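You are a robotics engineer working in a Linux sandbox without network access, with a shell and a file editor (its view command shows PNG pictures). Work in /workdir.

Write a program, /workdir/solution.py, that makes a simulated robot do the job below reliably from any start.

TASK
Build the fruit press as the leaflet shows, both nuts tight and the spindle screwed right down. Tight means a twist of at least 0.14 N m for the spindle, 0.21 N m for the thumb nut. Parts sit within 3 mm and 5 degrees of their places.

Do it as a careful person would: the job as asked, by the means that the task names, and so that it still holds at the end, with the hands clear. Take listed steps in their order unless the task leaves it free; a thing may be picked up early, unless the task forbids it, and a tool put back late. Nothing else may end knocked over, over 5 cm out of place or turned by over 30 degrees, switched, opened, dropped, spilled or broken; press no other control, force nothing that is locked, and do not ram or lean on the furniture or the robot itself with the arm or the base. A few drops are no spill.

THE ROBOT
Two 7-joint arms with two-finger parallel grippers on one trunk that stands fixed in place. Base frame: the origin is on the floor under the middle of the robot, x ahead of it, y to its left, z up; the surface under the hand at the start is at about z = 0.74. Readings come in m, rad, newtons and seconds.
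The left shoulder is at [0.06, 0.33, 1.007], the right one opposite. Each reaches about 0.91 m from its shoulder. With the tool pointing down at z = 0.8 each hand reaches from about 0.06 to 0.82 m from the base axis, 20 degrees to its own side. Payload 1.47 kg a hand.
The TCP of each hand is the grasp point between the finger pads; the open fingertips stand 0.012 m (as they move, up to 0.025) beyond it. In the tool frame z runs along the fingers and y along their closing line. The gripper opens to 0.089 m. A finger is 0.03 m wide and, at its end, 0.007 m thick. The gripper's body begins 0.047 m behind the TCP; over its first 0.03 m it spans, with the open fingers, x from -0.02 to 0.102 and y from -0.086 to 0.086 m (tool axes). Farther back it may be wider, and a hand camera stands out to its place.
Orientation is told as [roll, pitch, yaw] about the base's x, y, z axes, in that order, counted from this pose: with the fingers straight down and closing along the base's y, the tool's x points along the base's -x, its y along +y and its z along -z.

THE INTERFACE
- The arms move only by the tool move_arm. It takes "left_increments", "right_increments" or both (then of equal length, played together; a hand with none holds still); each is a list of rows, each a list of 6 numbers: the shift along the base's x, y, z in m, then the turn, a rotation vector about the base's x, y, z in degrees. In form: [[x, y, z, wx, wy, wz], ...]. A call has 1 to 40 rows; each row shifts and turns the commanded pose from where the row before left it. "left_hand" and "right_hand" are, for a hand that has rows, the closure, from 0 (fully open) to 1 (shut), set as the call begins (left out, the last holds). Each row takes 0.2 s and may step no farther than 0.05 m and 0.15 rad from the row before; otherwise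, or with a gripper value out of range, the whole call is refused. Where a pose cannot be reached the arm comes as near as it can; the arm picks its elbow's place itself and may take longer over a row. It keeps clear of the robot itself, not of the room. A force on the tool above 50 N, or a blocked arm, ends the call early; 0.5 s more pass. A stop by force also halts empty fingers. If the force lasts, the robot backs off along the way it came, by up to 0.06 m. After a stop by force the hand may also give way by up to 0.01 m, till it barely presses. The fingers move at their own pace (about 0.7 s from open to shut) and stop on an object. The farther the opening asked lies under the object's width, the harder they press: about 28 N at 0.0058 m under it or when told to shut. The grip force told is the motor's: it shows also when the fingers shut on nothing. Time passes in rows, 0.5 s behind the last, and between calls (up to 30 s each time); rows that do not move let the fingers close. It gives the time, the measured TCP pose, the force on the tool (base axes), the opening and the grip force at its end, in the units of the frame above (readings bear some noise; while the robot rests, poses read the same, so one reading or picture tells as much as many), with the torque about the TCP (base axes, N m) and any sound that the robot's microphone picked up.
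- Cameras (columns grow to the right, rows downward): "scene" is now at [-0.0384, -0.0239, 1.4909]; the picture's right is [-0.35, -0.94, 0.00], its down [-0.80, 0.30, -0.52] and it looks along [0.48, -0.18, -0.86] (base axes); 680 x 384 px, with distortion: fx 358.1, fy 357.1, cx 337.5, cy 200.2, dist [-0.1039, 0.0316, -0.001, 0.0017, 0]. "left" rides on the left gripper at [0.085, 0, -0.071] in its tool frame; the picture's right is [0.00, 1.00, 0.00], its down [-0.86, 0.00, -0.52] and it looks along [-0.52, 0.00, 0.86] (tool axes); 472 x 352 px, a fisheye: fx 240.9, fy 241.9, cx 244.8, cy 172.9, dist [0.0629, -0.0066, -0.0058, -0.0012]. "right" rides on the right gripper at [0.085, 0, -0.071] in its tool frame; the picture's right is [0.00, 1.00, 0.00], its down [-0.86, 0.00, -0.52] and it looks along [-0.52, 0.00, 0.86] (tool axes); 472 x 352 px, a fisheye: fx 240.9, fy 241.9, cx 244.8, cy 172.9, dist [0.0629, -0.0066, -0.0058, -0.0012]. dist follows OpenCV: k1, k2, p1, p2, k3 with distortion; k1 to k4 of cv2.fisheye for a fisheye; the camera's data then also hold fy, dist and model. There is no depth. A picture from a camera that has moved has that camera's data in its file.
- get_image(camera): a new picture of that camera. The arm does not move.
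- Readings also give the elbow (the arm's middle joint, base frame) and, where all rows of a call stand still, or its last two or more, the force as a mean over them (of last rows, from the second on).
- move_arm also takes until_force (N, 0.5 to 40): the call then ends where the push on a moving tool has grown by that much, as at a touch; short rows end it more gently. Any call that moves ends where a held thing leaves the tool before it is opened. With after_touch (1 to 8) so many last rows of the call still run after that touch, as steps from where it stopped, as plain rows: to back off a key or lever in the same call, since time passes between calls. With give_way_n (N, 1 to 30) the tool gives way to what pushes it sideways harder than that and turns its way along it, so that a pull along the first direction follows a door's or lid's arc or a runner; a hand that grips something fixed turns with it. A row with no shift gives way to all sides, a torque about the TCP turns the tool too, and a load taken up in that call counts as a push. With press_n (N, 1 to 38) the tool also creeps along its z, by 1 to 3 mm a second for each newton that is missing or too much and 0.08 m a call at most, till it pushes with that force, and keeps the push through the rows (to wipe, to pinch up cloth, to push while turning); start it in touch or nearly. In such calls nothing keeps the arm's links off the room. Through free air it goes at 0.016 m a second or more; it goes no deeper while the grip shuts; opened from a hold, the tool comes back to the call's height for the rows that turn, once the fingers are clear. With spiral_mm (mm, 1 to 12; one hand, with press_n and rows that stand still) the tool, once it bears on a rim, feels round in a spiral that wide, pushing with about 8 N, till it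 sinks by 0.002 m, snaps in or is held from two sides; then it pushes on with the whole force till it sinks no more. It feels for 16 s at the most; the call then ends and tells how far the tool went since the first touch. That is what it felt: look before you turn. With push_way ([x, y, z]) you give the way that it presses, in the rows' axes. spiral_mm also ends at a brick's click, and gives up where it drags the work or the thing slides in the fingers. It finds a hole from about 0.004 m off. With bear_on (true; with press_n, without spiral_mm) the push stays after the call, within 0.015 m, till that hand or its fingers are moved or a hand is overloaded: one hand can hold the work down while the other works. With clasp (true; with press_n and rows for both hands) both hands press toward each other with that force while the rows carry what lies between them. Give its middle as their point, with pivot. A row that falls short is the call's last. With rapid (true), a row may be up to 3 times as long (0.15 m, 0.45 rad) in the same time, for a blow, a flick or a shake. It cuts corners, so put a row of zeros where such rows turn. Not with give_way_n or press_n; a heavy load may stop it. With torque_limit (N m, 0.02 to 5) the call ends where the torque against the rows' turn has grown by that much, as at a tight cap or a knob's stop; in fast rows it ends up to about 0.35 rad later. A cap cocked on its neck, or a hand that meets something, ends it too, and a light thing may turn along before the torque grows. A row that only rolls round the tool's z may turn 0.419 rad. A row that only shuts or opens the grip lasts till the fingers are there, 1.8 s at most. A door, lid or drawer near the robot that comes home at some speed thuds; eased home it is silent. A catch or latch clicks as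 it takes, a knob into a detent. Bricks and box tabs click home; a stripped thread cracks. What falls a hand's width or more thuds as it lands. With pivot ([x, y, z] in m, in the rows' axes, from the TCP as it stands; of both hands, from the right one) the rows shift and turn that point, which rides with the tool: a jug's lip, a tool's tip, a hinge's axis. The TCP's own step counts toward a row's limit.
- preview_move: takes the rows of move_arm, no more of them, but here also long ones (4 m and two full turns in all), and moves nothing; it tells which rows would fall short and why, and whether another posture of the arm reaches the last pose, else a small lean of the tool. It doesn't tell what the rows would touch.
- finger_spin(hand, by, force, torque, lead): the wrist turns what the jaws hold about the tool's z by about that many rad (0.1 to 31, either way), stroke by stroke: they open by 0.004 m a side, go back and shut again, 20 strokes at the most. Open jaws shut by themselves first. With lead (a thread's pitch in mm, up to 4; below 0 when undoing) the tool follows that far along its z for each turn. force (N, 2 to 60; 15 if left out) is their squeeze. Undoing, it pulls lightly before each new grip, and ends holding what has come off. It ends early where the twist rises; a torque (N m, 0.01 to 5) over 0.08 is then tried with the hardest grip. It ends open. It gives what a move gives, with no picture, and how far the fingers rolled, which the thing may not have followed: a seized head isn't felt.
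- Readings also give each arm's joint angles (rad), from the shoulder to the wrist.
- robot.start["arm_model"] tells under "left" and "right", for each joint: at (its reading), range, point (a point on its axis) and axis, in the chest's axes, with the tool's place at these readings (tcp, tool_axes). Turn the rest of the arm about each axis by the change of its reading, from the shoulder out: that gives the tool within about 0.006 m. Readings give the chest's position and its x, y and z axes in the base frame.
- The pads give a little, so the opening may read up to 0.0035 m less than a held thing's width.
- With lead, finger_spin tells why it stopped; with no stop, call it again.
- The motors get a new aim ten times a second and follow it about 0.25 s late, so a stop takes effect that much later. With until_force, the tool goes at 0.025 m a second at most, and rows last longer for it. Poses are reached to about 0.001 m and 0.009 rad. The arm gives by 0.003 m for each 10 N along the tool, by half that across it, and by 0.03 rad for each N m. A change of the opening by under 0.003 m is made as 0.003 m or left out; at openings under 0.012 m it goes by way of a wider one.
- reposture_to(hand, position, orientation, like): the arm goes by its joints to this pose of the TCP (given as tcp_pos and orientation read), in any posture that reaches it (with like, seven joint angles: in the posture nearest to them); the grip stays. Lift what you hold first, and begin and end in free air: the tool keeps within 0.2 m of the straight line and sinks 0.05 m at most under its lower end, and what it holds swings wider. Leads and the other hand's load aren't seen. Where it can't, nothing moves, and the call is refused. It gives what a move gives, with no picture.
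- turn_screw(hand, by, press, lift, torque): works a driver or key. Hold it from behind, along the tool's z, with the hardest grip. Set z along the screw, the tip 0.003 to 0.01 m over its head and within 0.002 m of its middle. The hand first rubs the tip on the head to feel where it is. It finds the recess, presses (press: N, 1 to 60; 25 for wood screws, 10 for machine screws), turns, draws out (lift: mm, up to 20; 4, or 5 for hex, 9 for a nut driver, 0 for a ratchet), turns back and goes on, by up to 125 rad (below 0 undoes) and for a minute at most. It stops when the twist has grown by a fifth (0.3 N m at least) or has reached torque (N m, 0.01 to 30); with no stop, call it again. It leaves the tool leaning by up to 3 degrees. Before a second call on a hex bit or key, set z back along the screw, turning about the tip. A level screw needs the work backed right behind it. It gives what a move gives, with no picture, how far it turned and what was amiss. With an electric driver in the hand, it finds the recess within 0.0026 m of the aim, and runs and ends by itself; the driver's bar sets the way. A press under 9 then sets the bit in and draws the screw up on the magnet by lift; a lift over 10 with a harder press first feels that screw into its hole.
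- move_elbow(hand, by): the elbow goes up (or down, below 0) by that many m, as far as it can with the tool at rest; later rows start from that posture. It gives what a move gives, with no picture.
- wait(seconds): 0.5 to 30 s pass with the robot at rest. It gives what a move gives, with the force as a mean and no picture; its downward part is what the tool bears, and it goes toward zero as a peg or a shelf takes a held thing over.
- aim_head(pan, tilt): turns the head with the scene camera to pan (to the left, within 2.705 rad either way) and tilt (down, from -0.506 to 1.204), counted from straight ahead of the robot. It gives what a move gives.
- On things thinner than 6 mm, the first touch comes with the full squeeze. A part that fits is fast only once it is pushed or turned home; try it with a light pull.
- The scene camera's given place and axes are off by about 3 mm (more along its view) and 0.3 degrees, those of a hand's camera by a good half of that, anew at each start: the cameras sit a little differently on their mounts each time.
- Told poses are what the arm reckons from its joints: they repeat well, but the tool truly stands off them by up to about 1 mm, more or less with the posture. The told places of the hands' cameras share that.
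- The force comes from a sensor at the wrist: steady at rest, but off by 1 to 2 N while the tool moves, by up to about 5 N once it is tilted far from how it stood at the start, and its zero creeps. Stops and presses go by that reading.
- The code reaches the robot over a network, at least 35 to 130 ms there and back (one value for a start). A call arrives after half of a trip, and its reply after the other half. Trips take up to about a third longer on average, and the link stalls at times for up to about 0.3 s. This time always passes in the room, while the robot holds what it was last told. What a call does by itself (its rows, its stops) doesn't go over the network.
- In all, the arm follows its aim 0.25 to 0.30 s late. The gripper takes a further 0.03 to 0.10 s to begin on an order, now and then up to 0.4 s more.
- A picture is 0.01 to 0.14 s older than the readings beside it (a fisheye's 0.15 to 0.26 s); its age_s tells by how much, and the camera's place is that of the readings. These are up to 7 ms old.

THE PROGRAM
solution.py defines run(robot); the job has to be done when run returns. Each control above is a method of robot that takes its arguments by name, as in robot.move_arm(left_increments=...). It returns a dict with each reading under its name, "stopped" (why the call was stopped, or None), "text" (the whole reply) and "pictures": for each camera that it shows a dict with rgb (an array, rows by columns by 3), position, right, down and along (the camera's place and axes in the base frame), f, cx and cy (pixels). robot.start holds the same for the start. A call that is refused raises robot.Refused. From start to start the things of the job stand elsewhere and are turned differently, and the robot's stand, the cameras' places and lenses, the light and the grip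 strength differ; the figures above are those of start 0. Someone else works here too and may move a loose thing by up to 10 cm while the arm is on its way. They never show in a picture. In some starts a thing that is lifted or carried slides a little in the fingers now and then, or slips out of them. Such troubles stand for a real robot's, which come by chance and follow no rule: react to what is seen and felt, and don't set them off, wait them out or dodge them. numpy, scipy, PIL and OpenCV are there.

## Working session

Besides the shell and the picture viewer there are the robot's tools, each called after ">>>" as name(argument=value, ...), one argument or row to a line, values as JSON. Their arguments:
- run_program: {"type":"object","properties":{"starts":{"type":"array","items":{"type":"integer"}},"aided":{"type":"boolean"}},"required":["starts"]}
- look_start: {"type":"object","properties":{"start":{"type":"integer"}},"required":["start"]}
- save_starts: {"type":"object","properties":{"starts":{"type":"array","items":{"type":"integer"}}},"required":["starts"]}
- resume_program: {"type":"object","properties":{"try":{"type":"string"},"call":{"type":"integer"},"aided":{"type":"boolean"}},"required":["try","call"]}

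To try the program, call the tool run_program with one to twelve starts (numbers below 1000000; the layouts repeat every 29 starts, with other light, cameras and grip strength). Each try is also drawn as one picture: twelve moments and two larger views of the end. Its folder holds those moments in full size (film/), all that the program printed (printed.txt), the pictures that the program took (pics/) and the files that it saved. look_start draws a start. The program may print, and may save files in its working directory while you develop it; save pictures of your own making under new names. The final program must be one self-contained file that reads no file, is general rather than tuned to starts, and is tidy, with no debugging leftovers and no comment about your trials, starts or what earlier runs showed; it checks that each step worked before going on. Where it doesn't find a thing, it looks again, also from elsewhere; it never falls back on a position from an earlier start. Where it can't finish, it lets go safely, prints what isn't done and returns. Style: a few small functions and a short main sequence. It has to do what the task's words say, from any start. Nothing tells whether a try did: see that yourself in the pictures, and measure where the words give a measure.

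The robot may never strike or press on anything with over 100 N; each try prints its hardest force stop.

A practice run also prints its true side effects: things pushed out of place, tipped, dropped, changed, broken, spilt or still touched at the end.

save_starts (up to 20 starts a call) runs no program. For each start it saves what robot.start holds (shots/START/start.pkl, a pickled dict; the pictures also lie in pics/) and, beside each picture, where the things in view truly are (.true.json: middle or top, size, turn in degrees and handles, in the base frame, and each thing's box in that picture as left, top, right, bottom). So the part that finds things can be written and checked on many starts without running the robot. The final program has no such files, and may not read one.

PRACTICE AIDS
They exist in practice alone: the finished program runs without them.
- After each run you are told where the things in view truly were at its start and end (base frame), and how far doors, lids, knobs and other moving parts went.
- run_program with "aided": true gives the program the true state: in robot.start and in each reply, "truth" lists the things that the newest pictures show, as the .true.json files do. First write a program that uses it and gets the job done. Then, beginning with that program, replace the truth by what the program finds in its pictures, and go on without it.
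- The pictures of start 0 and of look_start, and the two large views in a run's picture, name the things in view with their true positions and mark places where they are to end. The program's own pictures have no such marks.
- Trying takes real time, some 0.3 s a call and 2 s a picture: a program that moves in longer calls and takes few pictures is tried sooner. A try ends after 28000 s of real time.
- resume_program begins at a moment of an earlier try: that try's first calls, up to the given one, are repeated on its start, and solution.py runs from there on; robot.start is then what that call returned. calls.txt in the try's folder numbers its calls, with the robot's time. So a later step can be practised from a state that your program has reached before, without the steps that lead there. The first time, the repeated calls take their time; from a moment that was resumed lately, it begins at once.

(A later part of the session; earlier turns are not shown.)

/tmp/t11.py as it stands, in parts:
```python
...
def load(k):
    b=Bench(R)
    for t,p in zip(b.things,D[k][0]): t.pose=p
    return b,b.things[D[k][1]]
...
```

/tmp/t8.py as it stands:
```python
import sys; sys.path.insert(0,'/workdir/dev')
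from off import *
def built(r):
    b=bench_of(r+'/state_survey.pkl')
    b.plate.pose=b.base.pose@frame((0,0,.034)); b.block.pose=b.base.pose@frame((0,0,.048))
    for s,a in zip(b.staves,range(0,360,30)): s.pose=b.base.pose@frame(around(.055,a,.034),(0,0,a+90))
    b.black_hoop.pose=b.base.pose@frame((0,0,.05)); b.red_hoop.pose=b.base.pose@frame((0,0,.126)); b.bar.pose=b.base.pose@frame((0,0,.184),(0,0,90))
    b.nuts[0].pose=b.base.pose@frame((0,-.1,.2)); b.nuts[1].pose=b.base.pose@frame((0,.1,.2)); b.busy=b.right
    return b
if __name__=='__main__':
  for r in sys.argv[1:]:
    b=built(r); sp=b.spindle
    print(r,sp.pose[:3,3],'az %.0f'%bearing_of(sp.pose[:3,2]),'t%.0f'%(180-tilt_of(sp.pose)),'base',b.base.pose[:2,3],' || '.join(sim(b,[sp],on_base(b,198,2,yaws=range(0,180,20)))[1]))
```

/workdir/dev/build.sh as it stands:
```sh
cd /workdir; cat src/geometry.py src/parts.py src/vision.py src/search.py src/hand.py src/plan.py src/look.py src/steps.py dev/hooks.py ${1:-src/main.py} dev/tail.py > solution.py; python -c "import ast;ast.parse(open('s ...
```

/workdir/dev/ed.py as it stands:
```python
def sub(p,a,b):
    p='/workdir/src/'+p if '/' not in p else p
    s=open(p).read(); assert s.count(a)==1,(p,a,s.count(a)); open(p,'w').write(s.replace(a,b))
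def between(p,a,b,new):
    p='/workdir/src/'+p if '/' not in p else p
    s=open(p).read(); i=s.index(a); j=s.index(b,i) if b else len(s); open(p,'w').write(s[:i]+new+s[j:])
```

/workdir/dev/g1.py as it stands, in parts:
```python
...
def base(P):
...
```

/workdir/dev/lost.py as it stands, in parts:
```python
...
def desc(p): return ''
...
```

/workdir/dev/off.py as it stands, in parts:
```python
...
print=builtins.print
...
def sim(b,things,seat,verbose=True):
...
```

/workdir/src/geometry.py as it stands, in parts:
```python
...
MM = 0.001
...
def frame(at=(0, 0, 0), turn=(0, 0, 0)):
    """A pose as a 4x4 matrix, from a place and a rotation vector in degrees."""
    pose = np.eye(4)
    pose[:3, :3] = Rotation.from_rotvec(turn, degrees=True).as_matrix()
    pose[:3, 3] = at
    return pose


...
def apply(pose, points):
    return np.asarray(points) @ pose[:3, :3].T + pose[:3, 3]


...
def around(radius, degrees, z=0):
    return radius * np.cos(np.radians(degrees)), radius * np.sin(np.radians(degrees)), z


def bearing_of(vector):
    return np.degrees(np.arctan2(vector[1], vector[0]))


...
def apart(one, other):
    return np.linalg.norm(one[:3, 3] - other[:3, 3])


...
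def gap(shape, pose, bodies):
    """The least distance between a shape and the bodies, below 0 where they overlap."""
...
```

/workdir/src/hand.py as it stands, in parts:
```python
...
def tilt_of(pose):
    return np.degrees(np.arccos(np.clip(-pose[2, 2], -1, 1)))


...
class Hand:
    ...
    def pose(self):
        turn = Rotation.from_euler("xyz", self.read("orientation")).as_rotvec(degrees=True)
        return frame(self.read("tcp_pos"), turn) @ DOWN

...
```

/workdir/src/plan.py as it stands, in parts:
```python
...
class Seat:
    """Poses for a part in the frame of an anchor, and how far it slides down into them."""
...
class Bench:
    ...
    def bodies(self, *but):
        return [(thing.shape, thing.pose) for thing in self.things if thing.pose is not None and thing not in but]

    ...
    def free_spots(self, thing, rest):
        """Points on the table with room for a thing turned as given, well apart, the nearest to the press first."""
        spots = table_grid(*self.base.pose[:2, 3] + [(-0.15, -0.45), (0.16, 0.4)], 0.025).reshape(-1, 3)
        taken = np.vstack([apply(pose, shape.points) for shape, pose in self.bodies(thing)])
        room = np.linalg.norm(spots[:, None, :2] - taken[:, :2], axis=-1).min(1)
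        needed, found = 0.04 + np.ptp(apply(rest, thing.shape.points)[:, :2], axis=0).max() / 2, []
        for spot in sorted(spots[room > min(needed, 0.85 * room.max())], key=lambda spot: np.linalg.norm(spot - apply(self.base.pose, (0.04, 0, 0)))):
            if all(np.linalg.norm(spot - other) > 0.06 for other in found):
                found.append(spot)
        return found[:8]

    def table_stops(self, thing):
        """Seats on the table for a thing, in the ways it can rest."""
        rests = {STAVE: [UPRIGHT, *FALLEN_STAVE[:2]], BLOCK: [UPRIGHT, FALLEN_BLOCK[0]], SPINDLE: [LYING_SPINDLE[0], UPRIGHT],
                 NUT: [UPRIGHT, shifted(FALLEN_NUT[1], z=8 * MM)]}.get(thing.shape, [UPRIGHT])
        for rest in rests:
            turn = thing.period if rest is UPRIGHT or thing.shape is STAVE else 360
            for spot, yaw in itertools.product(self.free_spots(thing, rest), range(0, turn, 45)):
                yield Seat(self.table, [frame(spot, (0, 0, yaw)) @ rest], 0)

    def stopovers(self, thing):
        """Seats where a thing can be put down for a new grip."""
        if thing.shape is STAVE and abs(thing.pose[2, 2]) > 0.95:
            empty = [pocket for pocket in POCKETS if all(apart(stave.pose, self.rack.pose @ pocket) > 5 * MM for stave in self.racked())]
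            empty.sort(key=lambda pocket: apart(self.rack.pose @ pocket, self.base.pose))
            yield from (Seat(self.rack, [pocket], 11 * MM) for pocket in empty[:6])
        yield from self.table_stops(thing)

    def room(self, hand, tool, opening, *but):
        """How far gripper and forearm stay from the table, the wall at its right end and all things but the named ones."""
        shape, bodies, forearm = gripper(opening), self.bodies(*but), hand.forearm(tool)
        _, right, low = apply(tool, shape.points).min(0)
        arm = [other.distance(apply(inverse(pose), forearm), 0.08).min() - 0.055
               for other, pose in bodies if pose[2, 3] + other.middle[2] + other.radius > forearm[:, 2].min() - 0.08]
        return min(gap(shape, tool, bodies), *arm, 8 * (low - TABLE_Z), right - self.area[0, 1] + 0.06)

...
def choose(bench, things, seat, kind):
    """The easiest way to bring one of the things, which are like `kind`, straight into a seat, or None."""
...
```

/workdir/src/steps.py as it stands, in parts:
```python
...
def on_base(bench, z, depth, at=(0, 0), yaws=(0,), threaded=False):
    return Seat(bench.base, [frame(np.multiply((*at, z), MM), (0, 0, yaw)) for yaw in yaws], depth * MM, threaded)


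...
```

View /tmp/p.png

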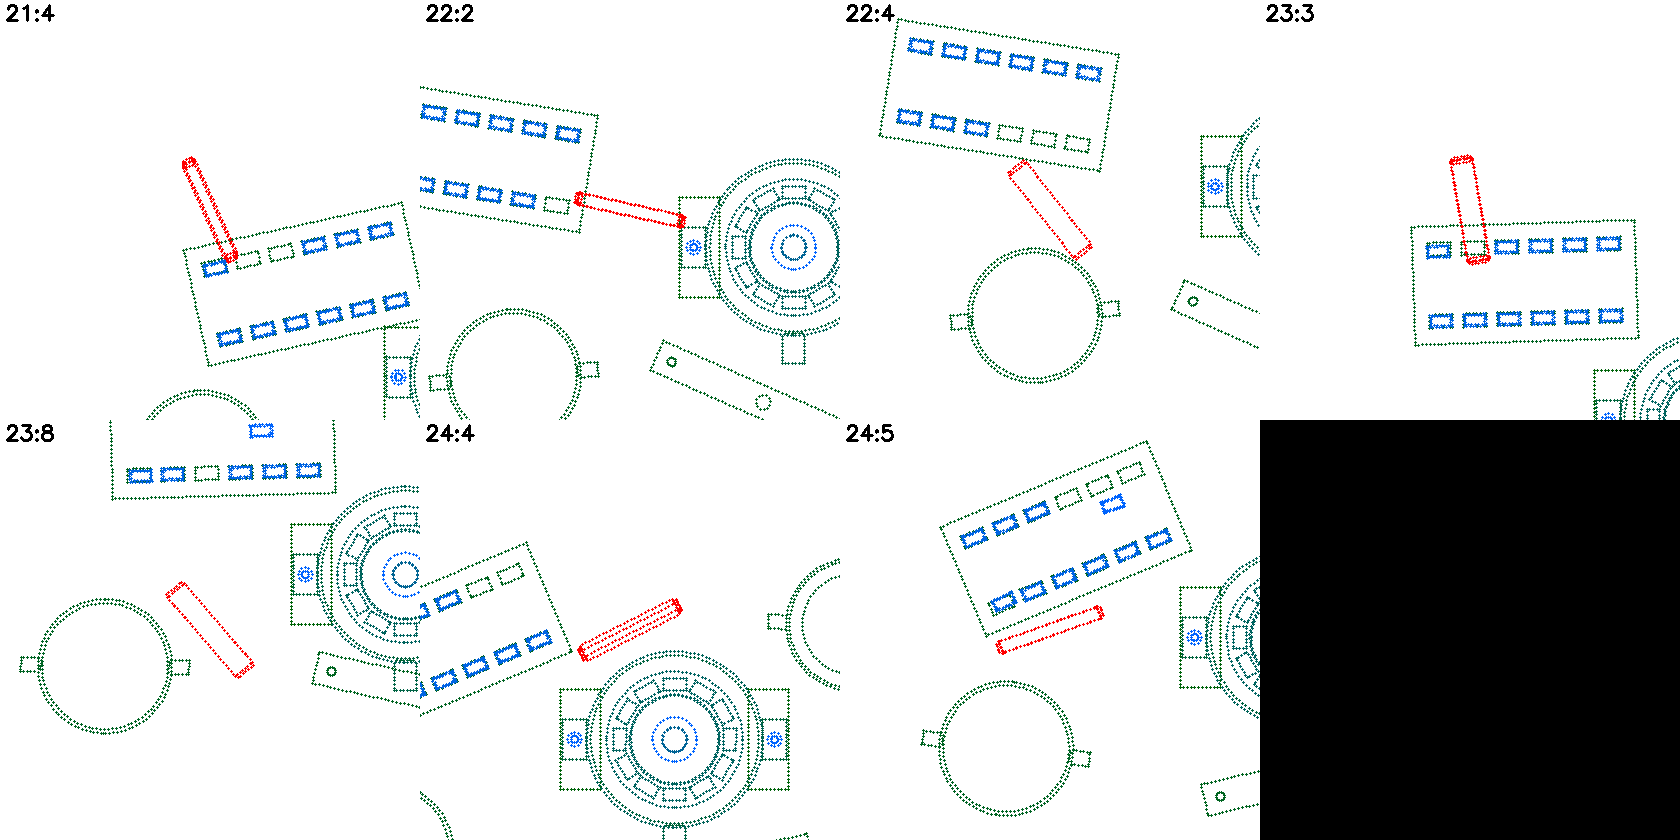

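```bash
cd /tmp; cat > t12.py <<'EOF'
from t11 import *
b,th=load(sys.argv[1]); seat=on_base(b,34,16,around(55,180)[:2],[270])
print(b.base.pose[:3,3])
t=time.time()
for stop in b.stopovers(th):
    moved=dataclasses.replace(th,pose=stop.anchor.pose@stop.places[0])
    p=choose(b,[th],stop,th); q=choose(b,[moved],seat,th)
    print((moved.pose@th.middle)[:3,3],'t%.0f'%(180-tilt_of(moved.pose)),'%.0f'%bearing_of(moved.pose[:3,2]),'in',p and desc(p),'out',q and desc(q))
print(time.time()-t)
EOF
python -u t12.py 22:4 | awk 'NR==1 || NR%3==0' | cut -c1-170
```

```text
[ 0.57 -0.22  0.74]
[ 0.72 -0.22  0.8 ] t0 0 in None out r x0 z87 lean0 c2.0 tw-55/-14 st0.60
[ 0.69 -0.14  0.8 ] t0 0 in None out r x0 z87 lean0 c2.0 tw74/-14 st0.59
[ 0.69 -0.14  0.8 ] t0 0 in None out r x0 z87 lean0 c2.0 tw29/-14 st0.59
[ 0.69 -0.29  0.8 ] t0 0 in None out r x0 z87 lean0 c2.0 tw-3/-14 st0.56
[ 0.67 -0.07  0.8 ] t0 0 in None out l x0 z87 lean-15 c2.1 tw-13/54 st0.59
[ 0.44 -0.29  0.8 ] t0 0 in None out l x0 z87 lean-15 c2.1 tw-34/54 st0.61
[ 0.44 -0.29  0.8 ] t0 0 in None out r x0 z87 lean0 c2.0 tw40/-14 st0.32
[ 0.54 -0.04  0.8 ] t0 0 in None out l x0 z87 lean-15 c2.1 tw41/54 st0.49
[ 0.54 -0.49  0.8 ] t0 0 in None out r x0 z87 lean0 c2.0 tw-26/-14 st0.44
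[0.44 0.06 0.8 ] t0 0 in None out l x0 z87 lean-15 c2.1 tw-60/54 st0.37
[0.44 0.06 0.8 ] t0 0 in None out l x0 z87 lean-15 c2.1 tw86/54 st0.40
[ 0.59 -0.62  0.75] t90 -0 in None out r x-0 z80 lean-45 c6.0 tw-121/-27 st0.37
[ 0.67 -0.64  0.75] t90 -45 in None out r x-0 z80 lean-45 c6.0 tw141/-27 st0.43
[ 0.54 -0.67  0.75] t90 -90 in None out r x-0 z80 lean-45 c6.0 tw94/-27 st0.43
[ 0.54 -0.67  0.75] t90 45 in None out r x-0 z80 lean-45 c6.0 tw-77/-27 st0.52
[ 0.59 -0.62  0.75] t90 -0 in None out None
[ 0.67 -0.64  0.75] t90 -45 in None out None
[ 0.54 -0.67  0.75] t90 -90 in None out None
[ 0.54 -0.67  0.75] t90 45 in None out None
```

```bash
cd /workdir; python - <<'EOF'
import sys; sys.path.insert(0,'dev')
from ed import *
sub('src/plan.py','''        needed, found = 0.04 + np.ptp(apply(rest, thing.shape.points)[:, :2], axis=0).max() / 2, []
        for spot in sorted(spots[room > min(needed, 0.85 * room.max())], key=lambda spot: np.linalg.norm(spot - apply(self.base.pose, (0.04, 0, 0)))):
''','''        lack, found = 0.04 + np.ptp(apply(rest, thing.shape.points)[:, :2], axis=0).max() / 2 - room, []
        for spot in spots[np.argsort(np.linalg.norm(spots - self.base.pose[:3, 3], axis=1) + 8 * np.maximum(lack, 0))]:
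''')
sub('src/plan.py','''                yield Seat(self.table, [frame(spot, (0, 0, yaw)) @ rest], 0)
''','''                if gap(thing.shape, place := frame(spot, (0, 0, yaw)) @ rest, self.bodies(thing)) > 8 * MM:
                    yield Seat(self.table, [place], 0)
''')
sub('src/plan.py',"with room for a thing turned as given, well apart, the nearest to the press first.","for a thing turned as given: roomy, near the press and well apart.")
EOF
sh dev/build.sh; cd /tmp; export OMP_NUM_THREADS=1; cat > t13.py <<'EOF'
from t11 import *
for k in sys.argv[1:]:
    b,th=load(k); seat=on_base(b,34,16,around(55,180)[:2],[270])
    print(k,'\n    '.join(sim(b,[th],seat)[1]))
EOF
(python -u t13.py 22:4 21:4 22:2 23:8 > a.txt & python -u t8.py 023_start{1,2,5,6} 026_start{22,26,28} 024_start{9,12,16} > b.txt; wait); cat a.txt b.txt
```

```text
22:4 l x-0 z40 lean-70 c7.4 tw-101/-132 st0.46 w22 ->table [ 0.57 -0.04] 8.5s
    l x-0 z80 lean-55 c6.5 tw-118/76 st0.39 w22 0.2s
21:4 l x4 z40 lean-70 c7.4 tw39/-67 st0.61 w12 ->table [0.31 0.07] 63.3s
    l x-1 z80 lean-45 c6.0 tw-55/-69 st0.40 w12 ->table [ 0.57 -0.12] 3.1s
    l x0 z87 lean0 c2.0 tw42/56 st0.61 w22 0.6s
22:2 r x9 z40 lean-90 c9.0 tw-126/29 st0.51 w12 ->table [ 0.54 -0.62] 17.9s
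    r x-1 z80 lean-45 c6.0 tw-121/99 st0.37 w12 ->table [ 0.69 -0.29] 2.3s
    r x0 z87 lean0 c2.0 tw-3/-14 st0.56 w22 0.6s
23:8 l x-0 z80 lean-45 c6.0 tw-66/3 st0.45 w22 ->table [ 0.42 -0.04] 3.6s
    l x0 z87 lean0 c2.0 tw1/61 st0.45 w22 0.6s
023_start1 [ 0.26 -0.38  0.75] az 94 t88 base [ 0.41 -0.17] r x-33 z58 lean0 c8.2 tw4/-46 st0.17 w14 ->table [ 0.26 -0.13] 6.2s || r x0 z8 lean-55 c2.5 tw33/74 st0.34 w14 0.6s
023_start2 [ 0.31 -0.25  0.75] az 23 t87 base [ 0.47 -0.12] r x-1 z5 lean-84 c4.5 tw10/-59 st0.23 w14 ->table [ 0.58 -0.18] 7.6s || r x0 z8 lean-55 c2.5 tw-51/70 st0.55 w14 0.7s
023_start5 [ 0.31 -0.35  0.75] az 91 t87 base [ 0.46 -0.12] r x-33 z58 lean0 c8.2 tw-4/-17 st0.23 w14 ->table [ 0.31 -0.28] 9.9s || r x0 z8 lean-55 c2.5 tw54/69 st0.26 w14 0.7s
023_start6 [ 0.34 -0.52  0.75] az 171 t88 base [ 0.41 -0.27] r x-33 z57 lean-0 c8.0 tw-57/42 st0.23 w14 ->table [ 0.52 -0.33] 5.8s || r x0 z8 lean-55 c2.5 tw-37/84 st0.51 w14 0.7s
026_start22 [ 0.52 -0.44  0.75] az 83 t86 base [ 0.57 -0.22] r x33 z58 lean0 c8.2 tw1/15 st0.52 w14 ->table [ 0.46 -0.16] 8.0s || r x0 z8 lean-55 c2.5 tw90/10 st0.33 w14 0.8s
026_start26 [ 0.32 -0.48  0.75] az 11 t87 base [ 0.46 -0.27] r x33 z58 lean0 c8.0 tw-47/-38 st0.30 w14 ->table [ 0.57 -0.41] 7.7s || r x0 z8 lean-55 c2.5 tw46/70 st0.55 w14 0.8s
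026_start28 [ 0.29 -0.53  0.75] az 92 t84 base [ 0.42 -0.22] r x-33 z58 lean0 c8.2 tw38/2 st0.23 w14 ->table [ 0.57 -0.38] 9.7s || r x0 z8 lean-55 c2.5 tw79/-78 st0.45 w14 0.9s
024_start9 [ 0.3  -0.22  0.75] az -28 t86 base [ 0.42 -0.12] r x0 z17 lean-84 c4.5 tw-40/79 st0.19 w14 ->table [ 0.57 -0.28] 9.8s || r x0 z8 lean-55 c2.5 tw70/68 st0.48 w14 0.9s
024_start12 [ 0.32 -0.34  0.75] az 30 t87 base [ 0.42 -0.17] r x-1 z17 lean-84 c4.5 tw34/42 st0.24 w14 ->table [ 0.27 -0.13] 7.6s || r x0 z8 lean-55 c2.5 tw34/73 st0.34 w14 0.8s
024_start16 [ 0.44 -0.48  0.75] az -77 t86 base [ 0.46 -0.27] r x-33 z57 lean-0 c8.0 tw34/-34 st0.41 w14 ->table [ 0.35 -0.33] 8.4s || r x0 z8 lean-55 c2.5 tw-100/70 st0.14 w14 1.3s
```

```bash
cd /workdir; python - <<'EOF'
import sys; sys.path.insert(0,'dev')
from ed import *
sub('src/plan.py',"np.linalg.norm(spots - self.base.pose[:3, 3], axis=1)","np.linalg.norm(spots - apply(self.base.pose, (0.05, 0, 0)), axis=1)")
sub('src/plan.py',"[(-0.15, -0.45), (0.16, 0.4)]","[(-0.125, -0.45), (0.16, 0.4)]")
EOF
sh dev/build.sh; cd /tmp;  export OMP_NUM_THREADS=1; (python -u t8.py 023_start{1,2,5,6} 026_start22 > a.txt & python -u t8.py  026_start{26,28} 024_start{9,12,16} > b.txt; wait); cut -c1-220 a.txt b.txt; cp -r /workdir/src /workdir/dev/src_027
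```

```text
023_start1 [ 0.26 -0.38  0.75] az 94 t88 base [ 0.41 -0.17] r x-33 z58 lean0 c8.2 tw4/-79 st0.17 w14 ->table [ 0.41 -0.37] 6.0s || r x0 z8 lean-55 c2.5 tw6/74 st0.43 w14 0.7s
023_start2 [ 0.31 -0.25  0.75] az 23 t87 base [ 0.47 -0.12] r x-1 z5 lean-84 c4.5 tw10/37 st0.23 w14 ->table [ 0.58 -0.26] 8.2s || r x0 z8 lean-55 c2.5 tw33/70 st0.58 w14 0.9s
023_start5 [ 0.31 -0.35  0.75] az 91 t87 base [ 0.46 -0.12] r x-33 z58 lean0 c8.2 tw-4/-55 st0.23 w14 ->table [ 0.57 -0.23] 10.3s || r x0 z8 lean-55 c2.5 tw30/69 st0.59 w14 0.9s
023_start6 [ 0.34 -0.52  0.75] az 171 t88 base [ 0.41 -0.27] r x-33 z57 lean-0 c8.0 tw-57/42 st0.23 w14 ->table [ 0.52 -0.33] 6.5s || r x0 z8 lean-55 c2.5 tw-37/84 st0.51 w14 0.8s
026_start22 [ 0.52 -0.44  0.75] az 83 t86 base [ 0.57 -0.22] r x33 z58 lean0 c8.2 tw1/-35 st0.52 w14 ->table [ 0.65 -0.41] 7.3s || r x-0 z11 lean-64 c3.0 tw47/13 st0.60 w14 1.2s
026_start26 [ 0.32 -0.48  0.75] az 11 t87 base [ 0.46 -0.27] r x33 z58 lean0 c8.0 tw-47/-38 st0.30 w14 ->table [ 0.57 -0.41] 7.8s || r x0 z8 lean-55 c2.5 tw46/70 st0.55 w14 0.8s
026_start28 [ 0.29 -0.53  0.75] az 92 t84 base [ 0.42 -0.22] r x-33 z58 lean0 c8.2 tw38/-42 st0.23 w14 ->table [ 0.53 -0.36] 7.7s || r x0 z8 lean-55 c2.5 tw41/-78 st0.51 w14 0.8s
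024_start9 [ 0.3  -0.22  0.75] az -28 t86 base [ 0.42 -0.12] r x0 z17 lean-84 c4.5 tw-40/-62 st0.19 w14 ->table [ 0.53 -0.18] 7.7s || r x0 z8 lean-55 c2.5 tw-52/68 st0.50 w14 0.8s
024_start12 [ 0.32 -0.34  0.75] az 30 t87 base [ 0.42 -0.17] r x-1 z17 lean-84 c4.5 tw34/-0 st0.24 w14 ->table [ 0.48 -0.32] 6.5s || r x0 z8 lean-55 c2.5 tw-0/73 st0.51 w14 0.8s
024_start16 [ 0.44 -0.48  0.75] az -77 t86 base [ 0.46 -0.27] r x-33 z57 lean-0 c8.0 tw34/43 st0.41 w14 ->table [ 0.57 -0.33] 8.0s || r x0 z8 lean-55 c2.5 tw-38/70 st0.56 w14 0.8s
```

>>> run_program(
  starts=[8,22,24,25,26,27,28,1,6,9,11,12],
  aided=true,
)

```text
start 8: the program ran to its end; ended at 1709 s after 817 calls; force stops 0; side effects: none; picture: runs/027_start8/film.png
truly, at the start (base frame, m): stave middle [0.608, 0.104, 0.801], turned -104.0 degrees; stave middle [0.67, 0.054, 0.801], turned -104.0 degrees; stave middle [0.583, 0.005, 0.801], turned -104.0 degrees; stave middle [0.653, -0.012, 0.801], turned -104.0 degrees; stave middle [0.687, 0.119, 0.801], turned -104.0 degrees; stave middle [0.592, 0.038, 0.801], turned -104.0 degrees; stave middle [0.645, -0.045, 0.801], turned -104.0 degrees; stave middle [0.575, -0.028, 0.801], turned -104.0 degrees; stave middle [0.678, 0.086, 0.801], turned -104.0 degrees; stave middle [0.617, 0.137, 0.801], turned -104.0 degrees; stave middle [0.661, 0.021, 0.801], turned -104.0 degrees; stave middle [0.6, 0.071, 0.801], turned -104.0 degrees; black hoop middle [0.412, 0.172, 0.749], turned 90.0 degrees; red top hoop middle [0.656, -0.306, 0.75], turned 98.0 degrees; pressing plate middle [0.549, -0.689, 0.761], turned -158.0 degrees; pressing block middle [0.375, -0.659, 0.806], turned -1.0 degrees
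truly, at the end (base frame, m): stave middle [0.488, -0.122, 0.829], turned -149.0 degrees; stave middle [0.467, -0.197, 0.829], turned 120.0 degrees; stave middle [0.563, -0.142, 0.829], turned 120.0 degrees; stave middle [0.568, -0.17, 0.829], turned -90.0 degrees; stave middle [0.467, -0.142, 0.829], turned 59.0 degrees; stave middle [0.543, -0.217, 0.829], turned -149.0 degrees; stave middle [0.515, -0.115, 0.829], turned 0.0 degrees; stave middle [0.515, -0.224, 0.829], turned 0.0 degrees; stave middle [0.46, -0.169, 0.829], turned 90.0 degrees; stave middle [0.488, -0.217, 0.829], turned 150.0 degrees; stave middle [0.562, -0.197, 0.829], turned -120.0 degrees; stave middle [0.542, -0.122, 0.829], turned 150.0 degrees; black hoop middle [0.514, -0.169, 0.799], turned 180.0 degrees; red top hoop middle [0.514, -0.171, 0.877], turned 179.0 degrees; pressing plate middle [0.516, -0.169, 0.795], turned -113.0 degrees; pressing block middle [0.516, -0.169, 0.854], turned 59.0 degrees

start 22: the program ran to its end; ended at 1157 s after 583 calls; force stops 0; side effects: none; picture: runs/027_start22/film.png
truly, at the start (base frame, m): stave middle [0.63, 0.152, 0.801], turned -100.0 degrees; stave middle [0.695, 0.107, 0.801], turned -100.0 degrees; stave middle [0.613, 0.052, 0.801], turned -100.0 degrees; stave middle [0.684, 0.04, 0.801], turned -100.0 degrees; stave middle [0.707, 0.174, 0.801], turned -100.0 degrees; stave middle [0.619, 0.085, 0.801], turned -100.0 degrees; stave middle [0.678, 0.006, 0.801], turned -100.0 degrees; stave middle [0.607, 0.018, 0.801], turned -100.0 degrees; stave middle [0.701, 0.14, 0.801], turned -100.0 degrees; stave middle [0.636, 0.186, 0.801], turned -100.0 degrees; stave middle [0.69, 0.073, 0.801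], turned -100.0 degrees; stave middle [0.624, 0.119, 0.801], turned -100.0 degrees; black hoop middle [0.436, 0.061, 0.749], turned -85.0 degrees; red top hoop middle [0.665, -0.463, 0.75], turned -83.0 degrees; pressing plate middle [0.536, -0.72, 0.761], turned -148.0 degrees; pressing block middle [0.649, -0.692, 0.806], turned 175.0 degrees
truly, at the end (base frame, m): stave middle [0.645, -0.12, 0.749], turned -63.0 degrees; stave middle [0.695, 0.106, 0.801], turned -100.0 degrees; stave middle [0.62, -0.22, 0.829], turned -90.0 degrees; stave middle [0.67, -0.23, 0.746], turned 15.0 degrees; stave middle [0.707, 0.173, 0.801], turned -100.0 degrees; stave middle [0.593, -0.172, 0.829], turned 150.0 degrees; stave middle [0.565, -0.165, 0.829], turned 0.0 degrees; stave middle [0.565, -0.275, 0.829], turned 0.0 degrees; stave middle [0.613, -0.192, 0.829], turned -61.0 degrees; stave middle [0.636, 0.186, 0.801], turned -100.0 degrees; stave middle [0.592, -0.267, 0.829], turned -150.0 degrees; black hoop middle [0.436, 0.061, 0.749], turned -85.0 degrees; red top hoop middle [0.665, -0.463, 0.75], turned -83.0 degrees; pressing plate middle [0.566, -0.22, 0.795], turned -90.0 degrees; pressing block middle [0.566, -0.22, 0.854], turned -140.0 degrees; crossbar middle [0.41, -0.19, 0.748], turned -114.0 degrees

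start 24: the program ran to its end; ended at 1461 s after 754 calls; force stops 0; side effects: none; picture: runs/027_start24/film.png
truly, at the start (base frame, m): stave middle [0.511, 0.142, 0.801], turned -66.0 degrees; stave middle [0.591, 0.14, 0.801], turned -66.0 degrees; stave middle [0.552, 0.049, 0.801], turned -66.0 degrees; stave middle [0.618, 0.077, 0.801], turned -66.0 degrees; stave middle [0.564, 0.202, 0.801], turned -66.0 degrees; stave middle [0.539, 0.08, 0.801], turned -66.0 degrees; stave middle [0.632, 0.046, 0.801], turned -66.0 degrees; stave middle [0.566, 0.017, 0.801], turned -66.0 degrees; stave middle [0.577, 0.171, 0.801], turned -66.0 degrees; stave middle [0.498, 0.173, 0.801], turned -66.0 degrees; stave middle [0.605, 0.109, 0.801], turned -66.0 degrees; stave middle [0.525, 0.111, 0.801], turned -66.0 degrees; black hoop middle [0.353, 0.169, 0.749], turned -98.0 degrees; red top hoop middle [0.58, -0.297, 0.75], turned 88.0 degrees; pressing plate middle [0.625, -0.454, 0.761], turned 12.0 degrees; pressing block middle [0.442, -0.341, 0.806], turned 123.0 degrees
truly, at the end (base frame, m): stave middle [0.52, -0.12, 0.829], turned -91.0 degrees; stave middle [0.41, -0.12, 0.829], turned -91.0 degrees; stave middle [0.417, -0.092, 0.829], turned -122.0 degrees; stave middle [0.513, -0.092, 0.829], turned 120.0 degrees; stave middle [0.438, -0.168, 0.829], turned -30.0 degrees; stave middle [0.492, -0.168, 0.829], turned -150.0 degrees; stave middle [0.465, -0.174, 0.829], turned 0.0 degrees; stave middle [0.437, -0.072, 0.829], turned -150.0 degrees; stave middle [0.418, -0.147, 0.829], turned -60.0 degrees; stave middle [0.465, -0.065, 0.829], turned 0.0 degrees; stave middle [0.513, -0.147, 0.829], turned -120.0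 degrees; stave middle [0.493, -0.072, 0.829], turned 150.0 degrees; black hoop middle [0.465, -0.119, 0.799], turned -180.0 degrees; red top hoop middle [0.465, -0.12, 0.877], turned -178.0 degrees; pressing plate middle [0.466, -0.119, 0.795], turned 57.0 degrees; pressing block middle [0.465, -0.119, 0.854], turned 153.0 degrees

start 25: the program ran to its end; ended at 1961 s after 905 calls; force stops 0; side effects: none; picture: runs/027_start25/film.png
truly, at the start (base frame, m): stave middle [0.472, 0.124, 0.801], turned -73.0 degrees; stave middle [0.551, 0.113, 0.801], turned -73.0 degrees; stave middle [0.502, 0.027, 0.801], turned -73.0 degrees; stave middle [0.571, 0.048, 0.801], turned -73.0 degrees; stave middle [0.531, 0.178, 0.801], turned -73.0 degrees; stave middle [0.492, 0.059, 0.801], turned -73.0 degrees; stave middle [0.581, 0.015, 0.801], turned -73.0 degrees; stave middle [0.512, -0.006, 0.801], turned -73.0 degrees; stave middle [0.541, 0.145, 0.801], turned -73.0 degrees; stave middle [0.462, 0.157, 0.801], turned -73.0 degrees; stave middle [0.561, 0.08, 0.801], turned -73.0 degrees; stave middle [0.482, 0.092, 0.801], turned -73.0 degrees; black hoop middle [0.326, 0.166, 0.749], turned -77.0 degrees; red top hoop middle [0.461, -0.357, 0.75], turned 42.0 degrees; pressing plate middle [0.434, -0.623, 0.761], turned -165.0 degrees; pressing block middle [0.626, -0.557, 0.806], turned -52.0 degrees
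truly, at the end (base frame, m): stave middle [0.463, -0.142, 0.829], turned -60.0 degrees; stave middle [0.443, -0.122, 0.829], turned 150.0 degrees; stave middle [0.36, -0.17, 0.829], turned -90.0 degrees; stave middle [0.388, -0.218, 0.829], turned -31.0 degrees; stave middle [0.415, -0.115, 0.829], turned 0.0 degrees; stave middle [0.368, -0.197, 0.829], turned 120.0 degrees; stave middle [0.443, -0.217, 0.829], turned -150.0 degrees; stave middle [0.368, -0.143, 0.829], turned -120.0 degrees; stave middle [0.47, -0.169, 0.829], turned -90.0 degrees; stave middle [0.415, -0.225, 0.829], turned 1.0 degrees; stave middle [0.463, -0.198, 0.829], turned -120.0 degrees; stave middle [0.388, -0.122, 0.829], turned 32.0 degrees; black hoop middle [0.416, -0.17, 0.799], turned 0.0 degrees; red top hoop middle [0.415, -0.17, 0.877], turned 0.0 degrees; pressing plate middle [0.416, -0.17, 0.795], turned -90.0 degrees; pressing block middle [0.416, -0.169, 0.854], turned -5.0 degrees

start 26: the program ran to its end; ended at 1602 s after 792 calls; force stops 0; side effects: none; picture: runs/027_start26/film.png
truly, at the start (base frame, m): stave middle [0.533, 0.025, 0.801], turned -88.0 degrees; stave middle [0.606, -0.006, 0.801], turned -88.0 degrees; stave middle [0.536, -0.077, 0.801], turned -88.0 degrees; stave middle [0.608, -0.074, 0.801], turned -88.0 degrees; stave middle [0.604, 0.062, 0.801], turned -88.0 degrees; stave middle [0.535, -0.043, 0.801], turned -88.0 degrees; stave middle [0.609, -0.108, 0.801], turned -88.0 degrees; stave middle [0.537, -0.111, 0.801], turned -88.0 degrees; stave middle [0.605, 0.028, 0.801], turned -88.0 degrees; stave middle [0.532, 0.059, 0.801], turned -88.0 degrees; stave middle [0.607, -0.04, 0.801], turned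 -88.0 degrees; stave middle [0.534, -0.009, 0.801], turned -88.0 degrees; black hoop middle [0.379, 0.001, 0.749], turned -75.0 degrees; red top hoop middle [0.503, -0.49, 0.75], turned 112.0 degrees; pressing plate middle [0.501, -0.721, 0.761], turned 120.0 degrees; pressing block middle [0.66, -0.527, 0.806], turned -175.0 degrees
truly, at the end (base frame, m): stave middle [0.438, -0.222, 0.829], turned 31.0 degrees; stave middle [0.493, -0.222, 0.829], turned 150.0 degrees; stave middle [0.417, -0.297, 0.829], turned 120.0 degrees; stave middle [0.513, -0.242, 0.829], turned 120.0 degrees; stave middle [0.465, -0.214, 0.829], turned 1.0 degrees; stave middle [0.41, -0.27, 0.829], turned 90.0 degrees; stave middle [0.465, -0.325, 0.829], turned -1.0 degrees; stave middle [0.438, -0.317, 0.829], turned 150.0 degrees; stave middle [0.52, -0.27, 0.829], turned -91.0 degrees; stave middle [0.492, -0.317, 0.829], turned -150.0 degrees; stave middle [0.513, -0.297, 0.829], turned -121.0 degrees; stave middle [0.417, -0.243, 0.829], turned 59.0 degrees; black hoop middle [0.466, -0.27, 0.799], turned 180.0 degrees; red top hoop middle [0.465, -0.269, 0.877], turned 180.0 degrees; pressing plate middle [0.464, -0.27, 0.795], turned 180.0 degrees; pressing block middle [0.464, -0.27, 0.854], turned -146.0 degrees

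start 27: the program ran to its end; ended at 1515 s after 746 calls; force stops 0; side effects: none; picture: runs/027_start27/film.png
truly, at the start (base frame, m): stave middle [0.484, 0.008, 0.801], turned -92.0 degrees; stave middle [0.555, -0.029, 0.801], turned -92.0 degrees; stave middle [0.48, -0.094, 0.801], turned -92.0 degrees; stave middle [0.552, -0.097, 0.801], turned -92.0 degrees; stave middle [0.558, 0.039, 0.801], turned -92.0 degrees; stave middle [0.481, -0.06, 0.801], turned -92.0 degrees; stave middle [0.55, -0.131, 0.801], turned -92.0 degrees; stave middle [0.479, -0.128, 0.801], turned -92.0 degrees; stave middle [0.556, 0.005, 0.801], turned -92.0 degrees; stave middle [0.486, 0.042, 0.801], turned -92.0 degrees; stave middle [0.553, -0.063, 0.801], turned -92.0 degrees; stave middle [0.483, -0.026, 0.801], turned -92.0 degrees; black hoop middle [0.324, -0.01, 0.749], turned -77.0 degrees; red top hoop middle [0.53, -0.528, 0.75], turned -23.0 degrees; pressing plate middle [0.26, -0.794, 0.761], turned 50.0 degrees; pressing block middle [0.361, -0.689, 0.806], turned -174.0 degrees
truly, at the end (base frame, m): stave middle [0.388, -0.222, 0.829], turned 31.0 degrees; stave middle [0.443, -0.223, 0.829], turned 150.0 degrees; stave middle [0.368, -0.297, 0.829], turned 121.0 degrees; stave middle [0.463, -0.242, 0.829], turned 119.0 degrees; stave middle [0.415, -0.215, 0.829], turned 1.0 degrees; stave middle [0.362, -0.27, 0.829], turned 90.0 degrees; stave middle [0.415, -0.325, 0.829], turned 0.0 degrees; stave middle [0.388, -0.317, 0.829], turned 149.0 degrees; stave middle [0.47, -0.27, 0.829], turned -90.0 degrees; stave middle [0.443, -0.318, 0.829], turned -150.0 degrees; stave middle [0.463, -0.297, 0.829], turned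 -120.0 degrees; stave middle [0.367, -0.243, 0.829], turned 59.0 degrees; black hoop middle [0.416, -0.269, 0.799], turned 180.0 degrees; red top hoop middle [0.417, -0.271, 0.877], turned 2.0 degrees; pressing block middle [0.415, -0.27, 0.854], turned -112.0 degrees; crossbar middle [0.416, -0.27, 0.932], turned 90.0 degrees

start 28: the program ran to its end; ended at 1664 s after 815 calls; force stops 0; side effects: none; picture: runs/027_start28/film.png
truly, at the start (base frame, m): stave middle [0.478, 0.099, 0.801], turned -98.0 degrees; stave middle [0.544, 0.056, 0.801], turned -98.0 degrees; stave middle [0.463, -0.001, 0.801], turned -98.0 degrees; stave middle [0.534, -0.012, 0.801], turned -98.0 degrees; stave middle [0.554, 0.123, 0.801], turned -98.0 degrees; stave middle [0.468, 0.032, 0.801], turned -98.0 degrees; stave middle [0.53, -0.045, 0.801], turned -98.0 degrees; stave middle [0.458, -0.035, 0.801], turned -98.0 degrees; stave middle [0.549, 0.089, 0.801], turned -98.0 degrees; stave middle [0.483, 0.133, 0.801], turned -98.0 degrees; stave middle [0.539, 0.022, 0.801], turned -98.0 degrees; stave middle [0.473, 0.066, 0.801], turned -98.0 degrees; black hoop middle [0.333, 0.069, 0.749], turned -99.0 degrees; red top hoop middle [0.521, -0.446, 0.75], turned 83.0 degrees; pressing plate middle [0.346, -0.648, 0.761], turned 32.0 degrees; pressing block middle [0.471, -0.657, 0.806], turned 91.0 degrees
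truly, at the end (base frame, m): stave middle [0.463, -0.193, 0.829], turned 119.0 degrees; stave middle [0.443, -0.173, 0.829], turned 150.0 degrees; stave middle [0.368, -0.247, 0.829], turned 120.0 degrees; stave middle [0.388, -0.172, 0.829], turned -149.0 degrees; stave middle [0.415, -0.165, 0.829], turned 0.0 degrees; stave middle [0.361, -0.22, 0.829], turned 90.0 degrees; stave middle [0.463, -0.248, 0.829], turned -120.0 degrees; stave middle [0.388, -0.267, 0.829], turned -30.0 degrees; stave middle [0.47, -0.22, 0.829], turned -90.0 degrees; stave middle [0.415, -0.275, 0.829], turned 0.0 degrees; stave middle [0.443, -0.268, 0.829], turned -150.0 degrees; stave middle [0.368, -0.192, 0.829], turned 60.0 degrees; black hoop middle [0.416, -0.219, 0.799], turned 180.0 degrees; red top hoop middle [0.417, -0.22, 0.877], turned -179.0 degrees; pressing plate middle [0.415, -0.22, 0.795], turned 92.0 degrees; pressing block middle [0.415, -0.22, 0.854], turned -164.0 degrees

start 1: the program ran to its end; ended at 1588 s after 785 calls; force stops 0; side effects: none; picture: runs/027_start1/film.png
truly, at the start (base frame, m): stave middle [0.481, 0.161, 0.801], turned -76.0 degrees; stave middle [0.559, 0.146, 0.801], turned -76.0 degrees; stave middle [0.506, 0.063, 0.801], turned -76.0 degrees; stave middle [0.576, 0.08, 0.801], turned -76.0 degrees; stave middle [0.542, 0.212, 0.801], turned -76.0 degrees; stave middle [0.498, 0.096, 0.801], turned -76.0 degrees; stave middle [0.584, 0.047, 0.801], turned -76.0 degrees; stave middle [0.514, 0.03, 0.801], turned -76.0 degrees; stave middle [0.551, 0.179, 0.801], turned -76.0 degrees; stave middle [0.473, 0.194, 0.801], turned -76.0 degrees; stave middle [0.567, 0.113, 0.801], turned -76.0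 degrees; stave middle [0.489, 0.129, 0.801], turned -76.0 degrees; black hoop middle [0.308, 0.156, 0.749], turned -83.0 degrees; red top hoop middle [0.451, -0.412, 0.75], turned 11.0 degrees; pressing plate middle [0.393, -0.628, 0.761], turned 90.0 degrees; pressing block middle [0.53, -0.594, 0.806], turned 22.0 degrees
truly, at the end (base frame, m): stave middle [0.463, -0.142, 0.829], turned 120.0 degrees; stave middle [0.463, -0.198, 0.829], turned -120.0 degrees; stave middle [0.367, -0.197, 0.829], turned -60.0 degrees; stave middle [0.47, -0.17, 0.829], turned -90.0 degrees; stave middle [0.367, -0.142, 0.829], turned -120.0 degrees; stave middle [0.388, -0.217, 0.829], turned -30.0 degrees; stave middle [0.415, -0.225, 0.829], turned 0.0 degrees; stave middle [0.361, -0.17, 0.829], turned -90.0 degrees; stave middle [0.388, -0.123, 0.829], turned -150.0 degrees; stave middle [0.415, -0.115, 0.829], turned 0.0 degrees; stave middle [0.443, -0.122, 0.829], turned 150.0 degrees; stave middle [0.442, -0.217, 0.829], turned -150.0 degrees; black hoop middle [0.415, -0.17, 0.799], turned 0.0 degrees; red top hoop middle [0.415, -0.169, 0.877], turned 0.0 degrees; pressing plate middle [0.415, -0.171, 0.795], turned 166.0 degrees; pressing block middle [0.414, -0.171, 0.854], turned 86.0 degrees

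start 6: the program ran to its end; ended at 1775 s after 787 calls; force stops 0; side effects: none; picture: runs/027_start6/film.png
truly, at the start (base frame, m): stave middle [0.499, 0.04, 0.801], turned -89.0 degrees; stave middle [0.571, 0.007, 0.801], turned -89.0 degrees; stave middle [0.501, -0.062, 0.801], turned -89.0 degrees; stave middle [0.573, -0.061, 0.801], turned -89.0 degrees; stave middle [0.57, 0.075, 0.801], turned -89.0 degrees; stave middle [0.5, -0.028, 0.801], turned -89.0 degrees; stave middle [0.573, -0.095, 0.801], turned -89.0 degrees; stave middle [0.501, -0.096, 0.801], turned -89.0 degrees; stave middle [0.571, 0.041, 0.801], turned -89.0 degrees; stave middle [0.498, 0.074, 0.801], turned -89.0 degrees; stave middle [0.572, -0.027, 0.801], turned -89.0 degrees; stave middle [0.5, 0.006, 0.801], turned -89.0 degrees; black hoop middle [0.378, 0.028, 0.749], turned -93.0 degrees; red top hoop middle [0.498, -0.502, 0.75], turned -86.0 degrees; pressing plate middle [0.454, -0.764, 0.761], turned -168.0 degrees; pressing block middle [0.313, -0.615, 0.806], turned 40.0 degrees
truly, at the end (base frame, m): stave middle [0.388, -0.222, 0.829], turned 30.0 degrees; stave middle [0.443, -0.222, 0.829], turned 150.0 degrees; stave middle [0.367, -0.297, 0.829], turned 120.0 degrees; stave middle [0.463, -0.243, 0.829], turned 120.0 degrees; stave middle [0.415, -0.215, 0.829], turned 0.0 degrees; stave middle [0.36, -0.27, 0.829], turned 91.0 degrees; stave middle [0.415, -0.324, 0.829], turned 0.0 degrees; stave middle [0.388, -0.317, 0.829], turned 150.0 degrees; stave middle [0.47, -0.27, 0.829], turned -91.0 degrees; stave middle [0.462, -0.297, 0.829], turned 59.0 degrees; stave middle [0.442, -0.317, 0.829], turned -150.0 degrees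; stave middle [0.368, -0.243, 0.829], turned 60.0 degrees; black hoop middle [0.416, -0.269, 0.799], turned -180.0 degrees; red top hoop middle [0.415, -0.268, 0.877], turned 1.0 degrees; pressing plate middle [0.415, -0.27, 0.795], turned -108.0 degrees; pressing block middle [0.415, -0.27, 0.854], turned 99.0 degrees

start 9: the program ran to its end; ended at 1451 s after 715 calls; force stops 0; side effects: none; picture: runs/027_start9/film.png
truly, at the start (base frame, m): stave middle [0.475, 0.198, 0.801], turned -107.0 degrees; stave middle [0.533, 0.144, 0.801], turned -107.0 degrees; stave middle [0.444, 0.1, 0.801], turned -107.0 degrees; stave middle [0.513, 0.079, 0.801], turned -107.0 degrees; stave middle [0.554, 0.209, 0.801], turned -107.0 degrees; stave middle [0.454, 0.133, 0.801], turned -107.0 degrees; stave middle [0.503, 0.047, 0.801], turned -107.0 degrees; stave middle [0.434, 0.068, 0.801], turned -107.0 degrees; stave middle [0.543, 0.176, 0.801], turned -107.0 degrees; stave middle [0.485, 0.23, 0.801], turned -107.0 degrees; stave middle [0.523, 0.111, 0.801], turned -107.0 degrees; stave middle [0.465, 0.165, 0.801], turned -107.0 degrees; black hoop middle [0.302, 0.175, 0.749], turned -90.0 degrees; red top hoop middle [0.501, -0.348, 0.75], turned 163.0 degrees; pressing plate middle [0.304, -0.587, 0.761], turned -92.0 degrees; pressing block middle [0.543, -0.483, 0.806], turned -90.0 degrees
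truly, at the end (base frame, m): stave middle [0.47, -0.12, 0.829], turned -89.0 degrees; stave middle [0.443, -0.072, 0.829], turned 150.0 degrees; stave middle [0.388, -0.167, 0.829], turned 150.0 degrees; stave middle [0.388, -0.072, 0.829], turned -149.0 degrees; stave middle [0.415, -0.174, 0.829], turned 180.0 degrees; stave middle [0.368, -0.147, 0.829], turned 121.0 degrees; stave middle [0.463, -0.147, 0.829], turned -120.0 degrees; stave middle [0.367, -0.092, 0.829], turned -119.0 degrees; stave middle [0.463, -0.092, 0.829], turned -60.0 degrees; stave middle [0.415, -0.064, 0.829], turned 0.0 degrees; stave middle [0.443, -0.167, 0.829], turned -149.0 degrees; stave middle [0.362, -0.12, 0.829], turned 90.0 degrees; black hoop middle [0.416, -0.119, 0.799], turned 180.0 degrees; red top hoop middle [0.417, -0.119, 0.877], turned 180.0 degrees; pressing plate middle [0.415, -0.12, 0.795], turned -15.0 degrees; pressing block middle [0.415, -0.12, 0.854], turned -47.0 degrees

start 11: the program ran to its end; ended at 1618 s after 820 calls; force stops 0; side effects: none; picture: runs/027_start11/film.png
truly, at the start (base frame, m): stave middle [0.5, 0.122, 0.801], turned -95.0 degrees; stave middle [0.568, 0.081, 0.801], turned -95.0 degrees; stave middle [0.49, 0.02, 0.801], turned -95.0 degrees; stave middle [0.562, 0.013, 0.801], turned -95.0 degrees; stave middle [0.574, 0.149, 0.801], turned -95.0 degrees; stave middle [0.493, 0.054, 0.801], turned -95.0 degrees; stave middle [0.559, -0.02, 0.801], turned -95.0 degrees; stave middle [0.487, -0.014, 0.801], turned -95.0 degrees; stave middle [0.571, 0.115, 0.801], turned -95.0 degrees; stave middle [0.503, 0.155, 0.801], turned -95.0 degrees; stave middle [0.565, 0.047, 0.801], turned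 -95.0 degrees; stave middle [0.497, 0.088, 0.801], turned -95.0 degrees; black hoop middle [0.366, 0.139, 0.749], turned -87.0 degrees; red top hoop middle [0.541, -0.457, 0.75], turned 0.0 degrees; pressing plate middle [0.485, -0.626, 0.761], turned 139.0 degrees; pressing block middle [0.607, -0.612, 0.806], turned -52.0 degrees
truly, at the end (base frame, m): stave middle [0.513, -0.143, 0.829], turned 120.0 degrees; stave middle [0.493, -0.122, 0.829], turned 150.0 degrees; stave middle [0.418, -0.197, 0.829], turned 120.0 degrees; stave middle [0.438, -0.122, 0.829], turned -149.0 degrees; stave middle [0.465, -0.115, 0.829], turned 0.0 degrees; stave middle [0.413, -0.17, 0.829], turned 90.0 degrees; stave middle [0.514, -0.198, 0.829], turned -120.0 degrees; stave middle [0.438, -0.217, 0.829], turned -30.0 degrees; stave middle [0.52, -0.17, 0.829], turned -90.0 degrees; stave middle [0.465, -0.225, 0.829], turned 0.0 degrees; stave middle [0.493, -0.218, 0.829], turned -149.0 degrees; stave middle [0.418, -0.143, 0.829], turned 60.0 degrees; black hoop middle [0.466, -0.17, 0.799], turned -180.0 degrees; red top hoop middle [0.468, -0.169, 0.877], turned -1.0 degrees; pressing plate middle [0.466, -0.17, 0.795], turned -176.0 degrees; pressing block middle [0.466, -0.17, 0.854], turned -7.0 degrees

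start 12: the program ran to its end; ended at 1576 s after 743 calls; force stops 0; side effects: none; picture: runs/027_start12/film.png
truly, at the start (base frame, m): stave middle [0.464, 0.033, 0.801], turned -67.0 degrees; stave middle [0.543, 0.03, 0.801], turned -67.0 degrees; stave middle [0.504, -0.061, 0.801], turned -67.0 degrees; stave middle [0.57, -0.033, 0.801], turned -67.0 degrees; stave middle [0.516, 0.092, 0.801], turned -67.0 degrees; stave middle [0.49, -0.03, 0.801], turned -67.0 degrees; stave middle [0.583, -0.064, 0.801], turned -67.0 degrees; stave middle [0.517, -0.092, 0.801], turned -67.0 degrees; stave middle [0.53, 0.061, 0.801], turned -67.0 degrees; stave middle [0.45, 0.064, 0.801], turned -67.0 degrees; stave middle [0.557, -0.002, 0.801], turned -67.0 degrees; stave middle [0.477, 0.001, 0.801], turned -67.0 degrees; black hoop middle [0.315, 0.172, 0.749], turned 85.0 degrees; red top hoop middle [0.526, -0.442, 0.75], turned -153.0 degrees; pressing plate middle [0.482, -0.632, 0.761], turned 121.0 degrees; pressing block middle [0.593, -0.618, 0.806], turned -30.0 degrees
truly, at the end (base frame, m): stave middle [0.388, -0.122, 0.829], turned 31.0 degrees; stave middle [0.443, -0.122, 0.829], turned 150.0 degrees; stave middle [0.368, -0.198, 0.829], turned -59.0 degrees; stave middle [0.463, -0.142, 0.829], turned 120.0 degrees; stave middle [0.415, -0.115, 0.829], turned 0.0 degrees; stave middle [0.388, -0.217, 0.829], turned 149.0 degrees; stave middle [0.415, -0.225, 0.829], turned -1.0 degrees; stave middle [0.36, -0.17, 0.829], turned -90.0 degrees; stave middle [0.47, -0.17, 0.829], turned -90.0 degrees; stave middle [0.443, -0.217, 0.829], turned -150.0 degrees; stave middle [0.463, -0.197, 0.829], turned -120.0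 degrees; stave middle [0.368, -0.142, 0.829], turned 60.0 degrees; black hoop middle [0.416, -0.17, 0.799], turned 0.0 degrees; red top hoop middle [0.415, -0.17, 0.877], turned -180.0 degrees; pressing plate middle [0.415, -0.17, 0.795], turned -179.0 degrees; pressing block middle [0.415, -0.17, 0.854], turned 30.0 degrees
```

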